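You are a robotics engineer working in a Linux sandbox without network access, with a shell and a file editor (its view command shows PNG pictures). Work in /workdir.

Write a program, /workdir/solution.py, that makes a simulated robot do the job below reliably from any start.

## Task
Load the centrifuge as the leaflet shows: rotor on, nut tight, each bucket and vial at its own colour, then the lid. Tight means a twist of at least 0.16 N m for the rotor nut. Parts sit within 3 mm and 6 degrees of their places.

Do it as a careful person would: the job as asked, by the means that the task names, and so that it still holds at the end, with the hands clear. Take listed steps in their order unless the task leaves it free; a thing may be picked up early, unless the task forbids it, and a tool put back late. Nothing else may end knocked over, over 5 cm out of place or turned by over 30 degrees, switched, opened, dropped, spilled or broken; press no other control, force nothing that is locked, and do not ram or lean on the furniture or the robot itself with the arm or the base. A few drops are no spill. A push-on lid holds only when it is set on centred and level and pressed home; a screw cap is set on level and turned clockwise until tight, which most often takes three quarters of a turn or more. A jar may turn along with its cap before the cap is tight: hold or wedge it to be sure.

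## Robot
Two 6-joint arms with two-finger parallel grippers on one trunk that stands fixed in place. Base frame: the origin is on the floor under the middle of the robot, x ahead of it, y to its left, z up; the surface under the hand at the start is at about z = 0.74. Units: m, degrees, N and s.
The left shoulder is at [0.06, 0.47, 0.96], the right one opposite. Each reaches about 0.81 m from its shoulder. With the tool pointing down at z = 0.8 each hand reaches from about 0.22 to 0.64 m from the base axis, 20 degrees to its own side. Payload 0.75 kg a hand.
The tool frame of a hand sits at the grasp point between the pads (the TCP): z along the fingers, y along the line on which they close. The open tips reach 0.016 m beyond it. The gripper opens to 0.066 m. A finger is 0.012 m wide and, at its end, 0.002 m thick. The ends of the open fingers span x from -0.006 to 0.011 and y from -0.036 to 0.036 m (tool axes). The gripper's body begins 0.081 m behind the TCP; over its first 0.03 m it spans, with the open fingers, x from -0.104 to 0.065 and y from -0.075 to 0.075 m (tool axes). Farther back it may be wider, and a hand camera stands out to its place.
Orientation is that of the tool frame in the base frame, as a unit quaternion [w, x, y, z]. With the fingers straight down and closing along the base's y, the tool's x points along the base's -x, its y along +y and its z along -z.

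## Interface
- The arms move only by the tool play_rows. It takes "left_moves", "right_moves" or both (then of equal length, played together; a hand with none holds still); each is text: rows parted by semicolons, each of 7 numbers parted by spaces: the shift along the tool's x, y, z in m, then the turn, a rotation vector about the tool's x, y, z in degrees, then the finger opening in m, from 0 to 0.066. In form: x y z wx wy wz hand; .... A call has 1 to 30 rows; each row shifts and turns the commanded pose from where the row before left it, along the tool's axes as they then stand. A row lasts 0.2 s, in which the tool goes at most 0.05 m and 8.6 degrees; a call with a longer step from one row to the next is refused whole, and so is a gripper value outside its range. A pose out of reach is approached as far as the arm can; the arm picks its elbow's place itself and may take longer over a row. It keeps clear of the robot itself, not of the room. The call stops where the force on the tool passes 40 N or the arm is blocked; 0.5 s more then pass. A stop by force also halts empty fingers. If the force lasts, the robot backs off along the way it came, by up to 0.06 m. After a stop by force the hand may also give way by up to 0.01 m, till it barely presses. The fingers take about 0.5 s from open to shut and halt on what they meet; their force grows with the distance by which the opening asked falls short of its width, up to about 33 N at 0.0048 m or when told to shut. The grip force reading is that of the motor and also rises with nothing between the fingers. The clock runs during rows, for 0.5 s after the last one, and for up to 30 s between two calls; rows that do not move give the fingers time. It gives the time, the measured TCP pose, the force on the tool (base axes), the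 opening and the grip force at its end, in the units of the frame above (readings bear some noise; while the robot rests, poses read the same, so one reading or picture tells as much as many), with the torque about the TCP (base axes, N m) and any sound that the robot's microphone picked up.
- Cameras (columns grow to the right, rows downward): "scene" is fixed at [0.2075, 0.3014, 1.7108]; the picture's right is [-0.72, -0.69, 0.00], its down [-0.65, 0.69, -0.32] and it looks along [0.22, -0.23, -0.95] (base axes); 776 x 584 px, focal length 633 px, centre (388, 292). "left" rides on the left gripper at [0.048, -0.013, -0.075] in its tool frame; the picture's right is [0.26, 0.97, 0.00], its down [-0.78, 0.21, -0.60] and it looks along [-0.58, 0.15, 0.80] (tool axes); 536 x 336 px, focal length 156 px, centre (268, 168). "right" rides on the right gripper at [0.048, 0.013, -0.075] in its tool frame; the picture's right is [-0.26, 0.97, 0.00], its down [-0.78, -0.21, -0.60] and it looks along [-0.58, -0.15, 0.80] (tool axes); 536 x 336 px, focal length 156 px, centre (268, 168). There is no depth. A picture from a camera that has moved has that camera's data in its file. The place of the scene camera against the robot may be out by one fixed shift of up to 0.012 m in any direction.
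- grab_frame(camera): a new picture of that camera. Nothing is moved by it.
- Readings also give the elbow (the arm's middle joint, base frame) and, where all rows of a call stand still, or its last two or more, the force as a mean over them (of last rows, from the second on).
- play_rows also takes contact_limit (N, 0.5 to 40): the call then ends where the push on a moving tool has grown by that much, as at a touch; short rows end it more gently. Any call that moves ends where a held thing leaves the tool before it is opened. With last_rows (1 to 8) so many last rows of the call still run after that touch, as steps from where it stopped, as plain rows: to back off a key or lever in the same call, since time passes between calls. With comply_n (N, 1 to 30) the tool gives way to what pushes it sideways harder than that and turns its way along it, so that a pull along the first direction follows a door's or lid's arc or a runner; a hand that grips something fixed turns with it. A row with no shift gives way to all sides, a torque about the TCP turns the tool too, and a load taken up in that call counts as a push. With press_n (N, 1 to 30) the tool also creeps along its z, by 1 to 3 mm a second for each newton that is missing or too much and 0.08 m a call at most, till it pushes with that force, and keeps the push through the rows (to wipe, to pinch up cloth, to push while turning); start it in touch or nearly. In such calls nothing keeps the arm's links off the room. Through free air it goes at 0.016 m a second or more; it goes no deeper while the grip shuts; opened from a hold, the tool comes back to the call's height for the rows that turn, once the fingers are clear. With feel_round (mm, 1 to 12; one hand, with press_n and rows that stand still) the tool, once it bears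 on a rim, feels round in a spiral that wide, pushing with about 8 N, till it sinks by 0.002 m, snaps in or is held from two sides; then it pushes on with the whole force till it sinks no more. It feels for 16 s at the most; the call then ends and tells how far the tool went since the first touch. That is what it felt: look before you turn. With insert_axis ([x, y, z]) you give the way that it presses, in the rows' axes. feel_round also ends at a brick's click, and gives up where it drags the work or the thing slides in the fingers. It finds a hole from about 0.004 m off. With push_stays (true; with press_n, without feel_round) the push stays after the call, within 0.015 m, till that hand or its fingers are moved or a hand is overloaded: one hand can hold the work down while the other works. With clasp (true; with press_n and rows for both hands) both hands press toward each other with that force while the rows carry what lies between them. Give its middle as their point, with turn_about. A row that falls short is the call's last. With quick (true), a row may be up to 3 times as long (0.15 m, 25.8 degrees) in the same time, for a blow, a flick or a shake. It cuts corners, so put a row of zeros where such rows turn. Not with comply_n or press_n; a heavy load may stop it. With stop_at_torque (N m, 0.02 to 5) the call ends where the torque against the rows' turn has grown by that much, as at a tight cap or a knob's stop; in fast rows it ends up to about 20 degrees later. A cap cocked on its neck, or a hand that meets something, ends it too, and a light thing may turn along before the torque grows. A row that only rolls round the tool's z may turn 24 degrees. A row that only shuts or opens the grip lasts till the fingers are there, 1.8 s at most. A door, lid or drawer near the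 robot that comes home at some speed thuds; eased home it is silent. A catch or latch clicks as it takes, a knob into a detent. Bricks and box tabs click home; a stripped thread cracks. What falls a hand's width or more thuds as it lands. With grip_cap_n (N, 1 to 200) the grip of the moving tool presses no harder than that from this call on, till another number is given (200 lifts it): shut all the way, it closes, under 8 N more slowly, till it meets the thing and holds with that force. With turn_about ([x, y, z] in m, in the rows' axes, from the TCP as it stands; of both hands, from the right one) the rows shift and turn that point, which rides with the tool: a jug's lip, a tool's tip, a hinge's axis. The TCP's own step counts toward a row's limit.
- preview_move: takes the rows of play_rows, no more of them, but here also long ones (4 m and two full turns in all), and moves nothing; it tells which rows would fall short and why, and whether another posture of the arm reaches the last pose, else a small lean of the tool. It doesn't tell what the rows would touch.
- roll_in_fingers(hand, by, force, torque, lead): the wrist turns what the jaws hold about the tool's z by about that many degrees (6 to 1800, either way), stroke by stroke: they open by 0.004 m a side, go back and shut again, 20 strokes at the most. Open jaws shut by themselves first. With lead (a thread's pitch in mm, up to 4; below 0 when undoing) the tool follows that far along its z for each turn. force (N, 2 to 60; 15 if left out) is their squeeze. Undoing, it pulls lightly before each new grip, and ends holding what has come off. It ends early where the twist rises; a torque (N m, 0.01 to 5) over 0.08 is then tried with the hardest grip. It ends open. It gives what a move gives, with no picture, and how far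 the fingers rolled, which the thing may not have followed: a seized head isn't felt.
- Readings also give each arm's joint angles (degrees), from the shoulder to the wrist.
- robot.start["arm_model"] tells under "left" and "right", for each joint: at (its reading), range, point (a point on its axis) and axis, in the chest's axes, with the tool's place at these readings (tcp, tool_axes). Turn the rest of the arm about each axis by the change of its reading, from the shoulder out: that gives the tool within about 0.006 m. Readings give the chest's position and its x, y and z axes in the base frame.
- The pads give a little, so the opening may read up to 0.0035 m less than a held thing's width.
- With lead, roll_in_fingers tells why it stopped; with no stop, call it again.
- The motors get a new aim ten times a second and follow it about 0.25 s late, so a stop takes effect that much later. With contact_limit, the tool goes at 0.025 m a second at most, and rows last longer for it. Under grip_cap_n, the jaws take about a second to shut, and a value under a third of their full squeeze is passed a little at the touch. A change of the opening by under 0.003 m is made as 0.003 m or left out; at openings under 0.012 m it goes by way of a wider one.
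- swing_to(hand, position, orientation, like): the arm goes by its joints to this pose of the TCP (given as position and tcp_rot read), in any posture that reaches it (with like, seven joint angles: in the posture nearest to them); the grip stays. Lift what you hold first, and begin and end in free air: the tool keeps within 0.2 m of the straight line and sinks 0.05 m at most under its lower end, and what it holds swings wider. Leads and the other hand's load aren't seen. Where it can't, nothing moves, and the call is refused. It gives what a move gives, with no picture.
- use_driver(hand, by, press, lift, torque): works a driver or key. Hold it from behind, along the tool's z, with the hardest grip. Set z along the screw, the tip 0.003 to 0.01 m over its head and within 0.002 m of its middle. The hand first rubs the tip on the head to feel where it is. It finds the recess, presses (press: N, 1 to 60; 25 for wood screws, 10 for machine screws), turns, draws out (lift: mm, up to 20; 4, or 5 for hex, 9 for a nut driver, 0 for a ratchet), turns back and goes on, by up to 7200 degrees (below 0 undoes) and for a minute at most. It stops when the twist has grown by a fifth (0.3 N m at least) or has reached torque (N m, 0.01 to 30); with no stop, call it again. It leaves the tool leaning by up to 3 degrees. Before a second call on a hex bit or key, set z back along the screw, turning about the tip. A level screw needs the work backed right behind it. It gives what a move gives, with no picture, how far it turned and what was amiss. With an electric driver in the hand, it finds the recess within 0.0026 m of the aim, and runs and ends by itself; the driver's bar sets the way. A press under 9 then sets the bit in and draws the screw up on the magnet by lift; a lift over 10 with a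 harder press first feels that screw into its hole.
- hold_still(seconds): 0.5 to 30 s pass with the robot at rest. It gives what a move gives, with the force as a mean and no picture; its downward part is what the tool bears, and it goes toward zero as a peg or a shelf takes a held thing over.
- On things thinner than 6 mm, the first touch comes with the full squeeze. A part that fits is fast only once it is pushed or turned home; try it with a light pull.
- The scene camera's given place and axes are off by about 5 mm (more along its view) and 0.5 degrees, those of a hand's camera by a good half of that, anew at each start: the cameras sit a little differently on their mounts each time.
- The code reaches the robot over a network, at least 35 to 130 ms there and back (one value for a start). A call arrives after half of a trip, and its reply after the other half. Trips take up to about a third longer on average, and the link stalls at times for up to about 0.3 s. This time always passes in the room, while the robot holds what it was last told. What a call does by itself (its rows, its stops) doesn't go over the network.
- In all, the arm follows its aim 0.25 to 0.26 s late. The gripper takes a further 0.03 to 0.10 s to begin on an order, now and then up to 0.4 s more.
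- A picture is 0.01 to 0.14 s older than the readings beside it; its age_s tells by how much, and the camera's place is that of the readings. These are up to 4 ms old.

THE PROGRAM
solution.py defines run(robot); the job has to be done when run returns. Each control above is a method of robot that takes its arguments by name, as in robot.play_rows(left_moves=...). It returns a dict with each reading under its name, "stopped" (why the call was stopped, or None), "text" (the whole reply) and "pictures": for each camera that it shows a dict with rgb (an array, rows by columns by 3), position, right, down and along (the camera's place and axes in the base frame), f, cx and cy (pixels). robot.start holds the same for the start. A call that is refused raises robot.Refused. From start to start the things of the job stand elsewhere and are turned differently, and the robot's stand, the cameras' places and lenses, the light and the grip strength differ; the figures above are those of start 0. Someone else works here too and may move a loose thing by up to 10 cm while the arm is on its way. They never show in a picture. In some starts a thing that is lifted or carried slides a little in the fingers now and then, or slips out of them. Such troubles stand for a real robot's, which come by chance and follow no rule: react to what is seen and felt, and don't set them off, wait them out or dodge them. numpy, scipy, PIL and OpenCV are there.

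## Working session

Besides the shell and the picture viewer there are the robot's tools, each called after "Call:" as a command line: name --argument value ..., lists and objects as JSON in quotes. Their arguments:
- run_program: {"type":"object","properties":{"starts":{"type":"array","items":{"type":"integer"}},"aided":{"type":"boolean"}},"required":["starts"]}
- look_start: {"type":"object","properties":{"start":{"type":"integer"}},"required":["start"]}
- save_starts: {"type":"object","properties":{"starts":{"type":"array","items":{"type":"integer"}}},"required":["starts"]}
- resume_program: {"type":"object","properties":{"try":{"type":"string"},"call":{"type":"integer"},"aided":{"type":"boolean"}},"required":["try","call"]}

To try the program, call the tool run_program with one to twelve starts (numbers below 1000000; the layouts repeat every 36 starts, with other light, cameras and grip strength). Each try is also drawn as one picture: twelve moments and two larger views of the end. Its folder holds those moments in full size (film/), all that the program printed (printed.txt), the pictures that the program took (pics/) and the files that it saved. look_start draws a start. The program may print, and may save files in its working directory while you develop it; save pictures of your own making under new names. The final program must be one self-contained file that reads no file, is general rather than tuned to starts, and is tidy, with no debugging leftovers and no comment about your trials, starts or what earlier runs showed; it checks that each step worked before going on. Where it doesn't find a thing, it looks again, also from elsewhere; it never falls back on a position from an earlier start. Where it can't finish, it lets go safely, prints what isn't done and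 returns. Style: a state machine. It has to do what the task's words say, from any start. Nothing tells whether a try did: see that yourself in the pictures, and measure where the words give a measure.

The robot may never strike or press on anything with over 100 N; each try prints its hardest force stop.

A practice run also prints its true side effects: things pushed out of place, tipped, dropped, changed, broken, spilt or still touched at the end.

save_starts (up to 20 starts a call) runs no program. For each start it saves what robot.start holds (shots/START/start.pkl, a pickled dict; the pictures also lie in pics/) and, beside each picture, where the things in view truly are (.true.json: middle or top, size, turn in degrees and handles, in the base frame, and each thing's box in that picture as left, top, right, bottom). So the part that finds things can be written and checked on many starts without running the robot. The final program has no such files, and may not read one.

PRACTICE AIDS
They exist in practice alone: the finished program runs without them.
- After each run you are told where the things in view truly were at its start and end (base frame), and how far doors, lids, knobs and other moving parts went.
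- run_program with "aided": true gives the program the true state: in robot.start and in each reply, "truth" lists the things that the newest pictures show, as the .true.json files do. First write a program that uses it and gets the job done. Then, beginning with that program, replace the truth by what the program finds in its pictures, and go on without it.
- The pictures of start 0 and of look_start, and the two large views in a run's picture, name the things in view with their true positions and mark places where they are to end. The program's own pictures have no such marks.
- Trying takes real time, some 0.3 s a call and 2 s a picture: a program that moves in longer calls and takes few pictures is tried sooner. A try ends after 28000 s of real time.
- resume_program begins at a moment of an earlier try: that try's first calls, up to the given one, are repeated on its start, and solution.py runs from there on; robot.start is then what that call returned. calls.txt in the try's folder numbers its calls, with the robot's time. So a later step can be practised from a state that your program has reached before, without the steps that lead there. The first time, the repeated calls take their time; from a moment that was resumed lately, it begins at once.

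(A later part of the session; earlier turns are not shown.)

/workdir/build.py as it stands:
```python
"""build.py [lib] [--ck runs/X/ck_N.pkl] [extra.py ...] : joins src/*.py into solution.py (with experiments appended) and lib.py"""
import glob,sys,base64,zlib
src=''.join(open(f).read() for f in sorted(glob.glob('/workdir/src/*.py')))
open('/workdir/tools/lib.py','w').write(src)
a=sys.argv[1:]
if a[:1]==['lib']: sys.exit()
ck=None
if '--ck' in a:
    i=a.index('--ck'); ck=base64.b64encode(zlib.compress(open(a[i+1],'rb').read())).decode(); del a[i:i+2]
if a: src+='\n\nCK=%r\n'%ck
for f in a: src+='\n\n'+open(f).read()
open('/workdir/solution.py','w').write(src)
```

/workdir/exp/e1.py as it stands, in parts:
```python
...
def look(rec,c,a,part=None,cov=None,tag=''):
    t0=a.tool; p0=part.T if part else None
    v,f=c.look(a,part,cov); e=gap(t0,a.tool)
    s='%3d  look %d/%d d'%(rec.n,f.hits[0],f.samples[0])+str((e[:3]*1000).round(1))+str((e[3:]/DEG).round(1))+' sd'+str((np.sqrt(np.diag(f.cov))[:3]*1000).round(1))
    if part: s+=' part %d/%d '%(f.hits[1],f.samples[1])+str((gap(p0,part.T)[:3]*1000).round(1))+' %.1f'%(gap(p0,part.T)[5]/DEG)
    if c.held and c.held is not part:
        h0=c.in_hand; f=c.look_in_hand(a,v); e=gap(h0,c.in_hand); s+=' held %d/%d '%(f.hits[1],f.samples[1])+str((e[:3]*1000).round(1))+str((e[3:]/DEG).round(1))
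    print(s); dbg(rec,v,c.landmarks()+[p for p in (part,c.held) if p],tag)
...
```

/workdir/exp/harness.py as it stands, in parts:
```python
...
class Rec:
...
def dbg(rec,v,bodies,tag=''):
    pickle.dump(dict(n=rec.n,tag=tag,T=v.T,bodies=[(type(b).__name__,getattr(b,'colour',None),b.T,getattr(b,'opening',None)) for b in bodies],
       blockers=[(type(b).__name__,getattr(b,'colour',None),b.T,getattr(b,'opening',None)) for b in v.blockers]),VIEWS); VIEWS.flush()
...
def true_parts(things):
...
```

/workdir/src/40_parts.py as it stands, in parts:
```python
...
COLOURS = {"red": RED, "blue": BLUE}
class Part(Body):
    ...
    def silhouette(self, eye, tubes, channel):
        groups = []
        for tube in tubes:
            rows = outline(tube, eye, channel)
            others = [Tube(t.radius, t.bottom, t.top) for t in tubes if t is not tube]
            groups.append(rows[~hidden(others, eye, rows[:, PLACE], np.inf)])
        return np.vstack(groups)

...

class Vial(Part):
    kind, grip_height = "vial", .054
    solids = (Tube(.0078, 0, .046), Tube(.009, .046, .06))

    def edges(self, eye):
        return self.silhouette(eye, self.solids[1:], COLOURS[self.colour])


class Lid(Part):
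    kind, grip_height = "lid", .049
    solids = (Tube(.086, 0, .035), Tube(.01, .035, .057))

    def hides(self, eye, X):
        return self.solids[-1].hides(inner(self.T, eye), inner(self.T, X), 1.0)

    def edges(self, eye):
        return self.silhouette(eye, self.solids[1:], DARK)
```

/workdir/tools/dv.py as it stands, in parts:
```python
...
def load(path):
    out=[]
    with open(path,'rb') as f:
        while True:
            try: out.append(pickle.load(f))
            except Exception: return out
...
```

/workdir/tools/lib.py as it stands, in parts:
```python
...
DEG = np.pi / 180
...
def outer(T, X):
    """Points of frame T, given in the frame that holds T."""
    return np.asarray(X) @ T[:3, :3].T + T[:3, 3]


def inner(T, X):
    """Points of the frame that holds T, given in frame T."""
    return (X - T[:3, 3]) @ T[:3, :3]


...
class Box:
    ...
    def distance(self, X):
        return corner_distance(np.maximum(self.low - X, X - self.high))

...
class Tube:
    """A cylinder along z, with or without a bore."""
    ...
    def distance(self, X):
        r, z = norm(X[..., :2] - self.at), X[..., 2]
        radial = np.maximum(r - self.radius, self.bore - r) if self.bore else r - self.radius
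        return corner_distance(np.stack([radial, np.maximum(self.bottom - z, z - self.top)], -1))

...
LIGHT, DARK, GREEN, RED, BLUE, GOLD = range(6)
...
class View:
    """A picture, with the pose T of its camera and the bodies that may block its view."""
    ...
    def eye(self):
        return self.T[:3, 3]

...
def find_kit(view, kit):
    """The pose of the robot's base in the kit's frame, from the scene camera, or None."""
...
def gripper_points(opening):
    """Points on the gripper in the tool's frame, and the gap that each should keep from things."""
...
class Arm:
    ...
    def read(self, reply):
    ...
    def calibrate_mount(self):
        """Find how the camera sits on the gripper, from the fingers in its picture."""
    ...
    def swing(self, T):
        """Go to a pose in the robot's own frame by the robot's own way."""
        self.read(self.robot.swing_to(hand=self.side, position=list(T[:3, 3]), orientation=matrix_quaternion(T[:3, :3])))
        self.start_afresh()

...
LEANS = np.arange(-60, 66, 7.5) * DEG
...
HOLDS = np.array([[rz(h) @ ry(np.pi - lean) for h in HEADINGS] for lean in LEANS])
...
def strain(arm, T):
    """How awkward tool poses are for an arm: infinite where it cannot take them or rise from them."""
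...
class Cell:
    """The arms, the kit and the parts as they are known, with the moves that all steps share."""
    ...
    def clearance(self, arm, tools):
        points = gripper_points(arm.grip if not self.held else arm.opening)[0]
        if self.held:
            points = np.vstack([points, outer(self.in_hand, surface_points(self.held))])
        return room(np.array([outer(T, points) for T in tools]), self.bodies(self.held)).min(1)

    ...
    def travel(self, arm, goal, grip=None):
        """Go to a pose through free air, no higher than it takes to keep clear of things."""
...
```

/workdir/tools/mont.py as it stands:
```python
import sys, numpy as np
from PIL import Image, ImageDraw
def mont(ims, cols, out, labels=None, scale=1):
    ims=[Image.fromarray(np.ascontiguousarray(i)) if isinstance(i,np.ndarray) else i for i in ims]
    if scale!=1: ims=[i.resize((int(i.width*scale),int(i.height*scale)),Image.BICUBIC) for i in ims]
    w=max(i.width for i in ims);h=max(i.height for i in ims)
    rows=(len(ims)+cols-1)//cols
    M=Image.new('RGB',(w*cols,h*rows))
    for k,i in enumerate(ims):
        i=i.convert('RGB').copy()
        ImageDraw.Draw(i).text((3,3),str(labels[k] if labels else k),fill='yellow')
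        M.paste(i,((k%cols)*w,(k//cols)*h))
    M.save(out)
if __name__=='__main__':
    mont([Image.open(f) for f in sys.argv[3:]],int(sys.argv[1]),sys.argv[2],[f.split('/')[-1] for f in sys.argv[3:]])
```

```bash
cd /workdir/tools && cat > probe.py <<'E'
from dv import *
P=pickle.load(open('../runs/016_start3/probe.pkl','rb'))
import collections
print(collections.Counter(t.split('(')[-1].split(';')[0][:60] for _,_,t in P))
pts,_=gripper_points(.04)
rows=[]
for T,q,t in P:
    X=outer(T,pts); w=T[:3,3]-T[:3,2]*.2
    i=X[:,0].argmin()
    rows.append(('body' in t,w,X[i],t[t.find('short by'):][:34]))
for b,w,x,t in sorted(rows,key=lambda r:min(r[1][0]-.03,r[2][0]))[:75]: print(int(b),(w*1000).round(),(x*1000).round(),t if b else '')
print(sum(r[0] for r in rows))
E
python probe.py
```

```text
Counter({'every row is in reach': 223, "row 6: the arm would meet the robot's body": 37})
0 [ 62.  78. 965.] [ 24.  60. 944.] 
1 [ 71.   8. 966.] [ 39.  33. 849.] short by 0.036 m and 9.0 degrees; 
0 [  82.   70. 1026.] [  42.   93. 1010.] 
1 [ 82. -62. 882.] [ 44. -80. 861.] short by 0.063 m and 7.0 degrees; 
0 [ 82.  14. 974.] [ 50. -16. 957.] 
0 [ 83. 220. 985.] [ 59. 185. 964.] 
1 [ 87.  57. 873.] [ 63.  22. 852.] short by 0.043 m and 7.0 degrees; 
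0 [  94.   32. 1070.] [  58.   61. 1060.] 
1 [113.  78. 934.] [ 65. 103. 822.] short by 0.088 m and 25.0 degrees;
1 [111. 175. 930.] [ 67. 183. 916.] short by 0.038 m and 8.0 degrees; 
0 [110.  69. 988.] [ 67.  53. 973.] 
1 [114. 186. 943.] [ 69. 179. 933.] short by 0.068 m and 10.0 degrees;
0 [104.  66. 992.] [ 70.  41. 971.] 
1 [111. 141. 961.] [ 71. 164. 946.] short by 0.036 m and 13.0 degrees;
0 [106.  15. 964.] [ 72.  -9. 943.] 
0 [ 122. -112. 1044.] [  84.  -89. 1030.] 
1 [127. -57. 965.] [ 84. -42. 954.] short by 0.014 m and 1.0 degrees; 
1 [172. -83. 961.] [  85. -105.  876.] short by 0.038 m and 7.0 degrees; 
0 [ 160.  262. 1043.] [ 85. 287. 947.] 
1 [130. 184. 982.] [ 88. 162. 980.] short by 0.026 m and 3.0 degrees; 
1 [156. 150. 947.] [ 89. 108. 851.] short by 0.061 m and 19.0 degrees;
1 [144. 268. 923.] [ 90. 260. 811.] short by 0.107 m and 35.0 degrees;
1 [154.  18. 954.] [ 91.  -3. 849.] short by 0.036 m and 9.0 degrees; 
0 [ 136.  121. 1049.] [  91.  122. 1034.] 
0 [ 202.   45. 1040.] [ 93.  58. 980.] 
1 [137.  15. 953.] [ 97.  -8. 937.] short by 0.067 m and 16.0 degrees;
0 [ 205.  -95. 1068.] [  97. -108. 1008.] 
0 [ 146.  231. 1015.] [ 100.  238. 1004.] 
0 [167. 108. 993.] [102.  94. 888.] 
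0 [ 148.  149. 1030.] [ 103.  157. 1020.] 
0 [143.  43. 996.] [103.  20. 986.] 
0 [ 143.  200. 1004.] [103. 222. 989.] 
0 [ 138.  -43. 1027.] [ 104.  -13. 1013.] 
1 [150.   6. 902.] [106.  15. 888.] short by 0.027 m and 4.0 degrees; 
1 [146.  -4. 957.] [106. -26. 946.] short by 0.02 m and 2.0 degrees; n
0 [ 192.   34. 1015.] [109.  -3. 930.] 
0 [ 152. -100. 1081.] [ 110.  -78. 1079.] 
1 [165.  69. 954.] [112. 110. 849.] short by 0.053 m and 16.0 degrees;
0 [203. 122. 994.] [113. 116. 908.] 
1 [179. 263. 952.] [113. 304. 854.] short by 0.048 m and 9.0 degrees; 
0 [ 154. -102.  980.] [114. -91. 959.] 
0 [ 164.   20. 1038.] [114. -65. 961.] 
0 [ 183.   55. 1073.] [115.  14. 977.] 
1 [157.  19. 886.] [116.  31. 865.] short by 0.006 m and 1.0 degrees; 
0 [ 175.  228. 1080.] [116. 259. 975.] 
0 [159. 222. 915.] [116. 232. 897.] 
0 [ 196.  149. 1099.] [ 117.  151. 1003.] 
0 [ 164.   -8. 1091.] [ 118.  -15. 1085.] 
0 [ 191.   86. 1077.] [118. 115. 981.] 
0 [ 149.  273. 1032.] [ 123.  238. 1014.] 
1 [ 191.  197. 1019.] [121. 225. 919.] short by 0.014 m and 3.0 degrees; 
1 [ 191.  -99. 1006.] [121. -27. 932.] short by 0.024 m and 7.0 degrees; 
0 [ 166.  -14. 1086.] [ 121.  -29. 1084.] 
0 [ 186.  147. 1045.] [122. 168. 940.] 
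0 [ 165.  108. 1020.] [ 123.   98. 1003.] 
0 [ 193.  107. 1071.] [124.  59. 979.] 
0 [ 161. -110. 1006.] [ 124. -139. 1000.] 
0 [ 194.  131. 1086.] [124. 172. 991.] 
0 [ 201.  138. 1069.] [125.  98. 980.] 
1 [202. 304. 965.] [125. 293. 868.] short by 0.044 m and 15.0 degrees;
0 [ 247.   75. 1016.] [126.  79. 930.] 
0 [ 201.   22. 1043.] [126.  72. 957.] 
0 [ 205.  366. 1065.] [126. 369. 969.] 
0 [170. 246. 973.] [127. 231. 963.] 
0 [165. 198. 928.] [127. 180. 907.] 
0 [ 203.   -4. 1118.] [ 127.   -1. 1020.] 
1 [159. 213. 883.] [127. 183. 865.] short by 0.01 m and 2.0 degrees; a
1 [192.  15. 962.] [127.  85. 882.] short by 0.016 m and 4.0 degrees; 
0 [166. -12. 965.] [128. -35. 951.] 
0 [172. 143. 965.] [130. 133. 947.] 
0 [175. -90. 991.] [131. -76. 989.] 
1 [ 207.  -39. 1016.] [131. -74. 924.] short by 0.006 m and 1.0 degrees; 
0 [ 204.  110. 1043.] [131. 132. 946.] 
0 [ 161. -109. 1036.] [ 131. -144. 1026.] 
0 [ 197.   88. 1084.] [132. 129. 985.] 
37
```

```bash
cd /workdir/tools && cat > probe.py <<'E'
from dv import *
P=pickle.load(open('../runs/016_start3/probe.pkl','rb'))
pts,_=gripper_points(.04)
pts=np.vstack([pts,[(x,y,-.2+z) for x in(-.035,.035) for y in(-.035,.035) for z in (-.035,0)]])
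b=np.array(['body' in t for _,_,t in P]); X=np.array([outer(T,pts) for T,_,_ in P])
for x0 in (.09,.11,.13,.15,.17):
  for z0 in (.86,.88,.9,.92,.94):
    d=Box((-1,x0),(-1,1),(0,z0)).distance(X).min(1); th=d[b].max()
    print(x0,z0,'th %.3f'%th,'false',(d[~b]<=th).sum(), 'p90 %.3f'%np.percentile(d[b],90),(d[~b]<=np.percentile(d[b],90)).sum())
d=Box((-1,.13),(-1,1),(0,.9)).distance(X); j=d.argmin(1); d=d.min(1)
for i in np.argsort(d)[:90]: print(int(b[i]),'%.0f'%(d[i]*1000),(X[i,j[i]]*1000).round(),(pts[j[i]]*1000).round(),P[i][2][P[i][2].find('short by'):][9:17] if b[i] else '')
E
python probe.py
```

```text
0.09 0.86 th 0.072 false 42 p90 0.059 20
0.09 0.88 th 0.067 false 50 p90 0.056 26
0.09 0.9 th 0.067 false 67 p90 0.054 36
0.09 0.92 th 0.067 false 81 p90 0.054 55
0.09 0.94 th 0.067 false 95 p90 0.054 64
0.11 0.86 th 0.053 false 36 p90 0.041 16
0.11 0.88 th 0.047 false 44 p90 0.036 22
0.11 0.9 th 0.047 false 60 p90 0.034 30
0.11 0.92 th 0.047 false 75 p90 0.034 50
0.11 0.94 th 0.047 false 90 p90 0.034 63
0.13 0.86 th 0.034 false 33 p90 0.024 18
0.13 0.88 th 0.030 false 39 p90 0.019 21
0.13 0.9 th 0.027 false 50 p90 0.016 28
0.13 0.92 th 0.027 false 71 p90 0.014 36
0.13 0.94 th 0.027 false 83 p90 0.014 58
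0.15 0.86 th 0.019 false 30 p90 0.008 12
0.15 0.88 th 0.010 false 30 p90 0.003 21
0.15 0.9 th 0.007 false 38 p90 -0.001 23
0.15 0.92 th 0.007 false 59 p90 -0.005 27
0.15 0.94 th 0.007 false 75 p90 -0.006 38
0.17 0.86 th 0.001 false 19 p90 -0.004 11
0.17 0.88 th -0.003 false 29 p90 -0.012 12
0.17 0.9 th -0.010 false 31 p90 -0.018 20
0.17 0.92 th -0.013 false 39 p90 -0.021 23
0.17 0.94 th -0.013 false 59 p90 -0.025 27
1 -65 [ 53.  33. 835.] [-106.  -25. -120.] 0.036 m 
1 -65 [ 65. 103. 822.] [-106.  -25. -140.] 0.088 m 
1 -57 [ 69.  22. 843.] [  35.  -35. -200.] 0.043 m 
1 -56 [ 72. 153. 844.] [-106.  -25. -140.] 0.036 m 
1 -51 [ 63. -91. 849.] [  30.  -35. -185.] 0.063 m 
0 -43 [ 82.  56. 857.] [-106.   25. -120.] 
1 -41 [ 89. 108. 851.] [-106.  -25. -140.] 0.061 m 
1 -41 [  89. -102.  856.] [-106.  -25. -120.] 0.038 m 
1 -40 [ 90. 260. 811.] [-106.   25. -140.] 0.107 m 
1 -39 [ 91.  -3. 849.] [-106.  -25. -140.] 0.036 m 
1 -33 [ 97. 102. 852.] [  23.  -76. -103.] 0.068 m 
1 -32 [ 98.   3. 835.] [-106.   25. -140.] 0.067 m 
0 -30 [100.  28. 854.] [ 67. -24. -94.] 
1 -28 [102. 169. 858.] [ 67. -24. -94.] 0.026 m 
1 -28 [102. 267. 845.] [  23.   76. -103.] 0.038 m 
1 -27 [ 97.  15. 873.] [  35.   35. -235.] 0.006 m 
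1 -24 [105. 187. 876.] [  35.  -35. -235.] 0.01 m a
1 -22 [108.  17. 877.] [  35.   35. -200.] 0.027 m 
0 -20 [ 69.  92. 880.] [-106.  -25. -100.] 
0 -18 [112.  93. 871.] [-106.   25. -120.] 
1 -18 [112. 110. 849.] [-106.   25. -140.] 0.053 m 
1 -17 [113. 304. 854.] [  23.   76. -103.] 0.048 m 
0 -13 [104. 212. 887.] [-106.  -25. -140.] 
0 -12 [118. -21. 887.] [  35.  -35. -235.] 
0 -11 [118. 118. 889.] [-106.  -25. -120.] 
0 -10 [120. 235. 887.] [  35.   35. -200.] 
0 -9 [121. -18. 857.] [ 67. -24. -94.] 
0 -9 [117.   4. 891.] [-106.  -25. -100.] 
1 -7 [123. -32. 893.] [-106.   25. -100.] 0.024 m 
1 -5 [125.  29. 874.] [  23.   76. -103.] 0.014 m 
1 -5 [125. 293. 868.] [ -16.   76. -103.] 0.044 m 
1 -3 [123. 231. 897.] [ 23.  76. -80.] 0.014 m 
1 -3 [127.  85. 882.] [ -16.  -76. -103.] 0.016 m 
0 2 [132. 177. 897.] [  35.  -35. -200.] 
1 3 [133. 147. 894.] [ -16.  -76. -103.] 0.022 m 
1 3 [133. 273. 893.] [ -16.   76. -103.] 0.019 m 
1 3 [133. 307. 896.] [-16.  76. -80.] 0.015 m 
1 4 [131. -86. 904.] [-16.  76. -80.] 0.006 m 
0 5 [ 135. -114.  896.] [-106.   25. -140.] 
0 6 [136.  70. 892.] [ 23. -76. -80.] 
1 6 [136.  65. 823.] [  23.   76. -103.] 0.026 m 
0 7 [133. -32. 906.] [  30.  -35. -135.] 
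1 8 [135. -37. 907.] [  30.  -35. -160.] 0.02 m a
0 9 [139. 256. 890.] [ 67.  24. -94.] 
0 9 [139. 195. 902.] [  35.   35. -235.] 
0 9 [138. 155. 906.] [-106.   25. -100.] 
1 10 [140.  23. 887.] [  23.   76. -103.] 0.009 m 
1 10 [140.  82. 899.] [ -32.  -35. -210.] 0.025 m 
0 10 [100. 287. 910.] [-106.  -25. -100.] 
0 11 [141. 196. 874.] [ 67. -24. -94.] 
0 12 [142. 235. 900.] [ 23. -76. -80.] 
0 12 [142.  44. 890.] [  23.  -76. -103.] 
0 13 [141. 175. 905.] [ 67.  24. -94.] 
0 13 [143. 245. 890.] [-106.   25. -100.] 
1 13 [143.  14. 878.] [-16. -76. -80.] 0.02 m a
0 13 [143.  77. 901.] [ 67.  24. -69.] 
0 14 [143.  89. 906.] [  30.  -35. -210.] 
0 15 [145. -80. 867.] [ 67.  24. -94.] 
0 15 [145.  17. 872.] [ 67. -24. -94.] 
1 15 [145.  28. 897.] [ -16.   76. -103.] 0.015 m 
0 16 [145. 331. 904.] [-16.  76. -80.] 
0 16 [136.  72. 915.] [ 67. -24. -69.] 
1 17 [147.   6. 874.] [-106.  -25. -140.] 0.005 m 
0 17 [147.  38. 868.] [  23.   76. -103.] 
0 17 [147. 277. 903.] [  23.   76. -103.] 
1 18 [140.  -4. 914.] [ 23. -76. -80.] 0.009 m 
0 18 [144.  99. 911.] [ 67.  24. -69.] 
0 18 [148. 245. 875.] [ 67.  24. -94.] 
0 19 [138. 267. 917.] [ 67. -24. -69.] 
0 19 [144. 208. 912.] [  35.   35. -200.] 
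0 19 [133.  64. 919.] [-106.   25. -100.] 
0 19 [147. 172. 909.] [ 67.  24. -69.] 
0 20 [150. -88. 898.] [-106.  -25. -120.] 
0 20 [149.  52. 906.] [ 30. -48. -48.] 
1 20 [150. 112. 864.] [  23.  -76. -103.] 0.02 m a
0 20 [150.  24. 881.] [ 67. -24. -94.] 
0 21 [151. 180. 903.] [-106.   25. -100.] 
0 22 [ 152. -133.  881.] [ 67. -24. -94.] 
0 22 [148. -66. 913.] [ 67.  24. -69.] 
0 23 [132. 138. 923.] [-16. -76. -80.] 
0 24 [153. 122. 906.] [ 26. -48. -38.] 
0 24 [140. -80. 922.] [ 67.  24. -94.] 
0 24 [154. 279. 888.] [ 67.  24. -94.] 
0 25 [124.  13. 925.] [ 67. -24. -69.] 
0 26 [156.  36. 888.] [ 67.  24. -94.] 
0 26 [156. 177. 898.] [ 67.  24. -94.] 
1 27 [157. 249. 857.] [  23.   76. -103.] 0.007 m 
0 27 [156. 328. 907.] [-106.   25. -140.] 
0 29 [159. 225. 857.] [  23.   76. -103.] 
0 30 [153. 112. 919.] [ 26.  48. -38.] 
```

```bash
cd /workdir && python - <<'E'
import re
s=open('src/40_parts.py').read()
i=s.index('class Vial(Part)')
s=s[:i]+'''class Vial(Part):
    kind, grip_height = "vial", .055
    solids = (Tube(.0078, 0, .0485), Tube(.0088, .0485, .0605))
    liquid = Tube(.007, .0035, .0265)

    def edges(self, eye):
        return self.silhouette(eye, (self.liquid, self.solids[1]), COLOURS[self.colour])


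class Lid(Part):
    kind, grip_height = "lid", .049
    solids = (Tube(.086, 0, .036), Tube(.0128, .036, .0567))

    def hides(self, eye, X):
        return self.solids[-1].hides(inner(self.T, eye), inner(self.T, X), 1.0)

    def edges(self, eye):
        return self.silhouette(eye, self.solids[1:], DARK)
'''
open('src/40_parts.py','w').write(s)
E
cat > exp/e9.py <<'E'
def viewpoint(c,a,X,dist,leans):
    best=(np.inf,None)
    for lean in leans:
        T=np.tile(np.eye(4),(36,1,1)); T[:,:3,:3]=HOLDS[np.argmin(abs(LEANS-lean*DEG))]
        T[:,:3,3]=X-T[:,:3,:3]@(a.mount[:3,3]+a.mount[:3,2]*dist)
        pts=gripper_points(.066)[0]; body=np.array([Box((-1,.16),(-1,1),(0,.925)).distance(inner(a.base,outer(t,pts))).min() for t in T])
        cost=strain(a,T)+np.where((c.clearance(a,T)>.02)&(body>0),0,np.inf)+abs(lean-leans[0])/10
        if cost.min()<best[0]: best=cost.min(),T[np.argmin(cost)]
    return best[1]
def run(robot):
    rec=Rec(robot); c=Cell(rec)
    for a in c.arms: a.swing(a.rest)
    r=rec.grab_frame(camera='scene'); v=View(r['pictures']['scene']); base=find_kit(v,c.kit)
    tr=r['truth']; tr=tr['things'] if isinstance(tr,dict) else tr
    c.parts=true_parts(tr)
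    if base is None: print('NO KIT'); return
    v.blockers=[c.kit]; dbg(rec,v,[c.kit],'scene')
    for a in c.arms:
        a.base=base; print(a.side,'mount',a.calibrate_mount())
    for a,Xs in zip(c.arms,([[-.11,.19,.03],[.08,.22,.03]],[[-.1,-.2,.03],[.08,-.2,.02]])):
        Xs=[(np.array(X),.22) for X in Xs]+[(p.middle*[1,1,0]+[0,0,.01],.16) for p in c.parts if p.info['tilt']>10 and p.T[1,3]*a.sign>0]
        for X,d in Xs:
            T=viewpoint(c,a,X,d,(-7,0,-15,15,-30,30))
            if T is None: print('none'); continue
            c.travel(a,T); look(rec,c,a)
        c.travel(a,a.base@a.rest)
E
python build.py exp/harness.py exp/e1.py exp/e9.py
```

```text
(no output)
```

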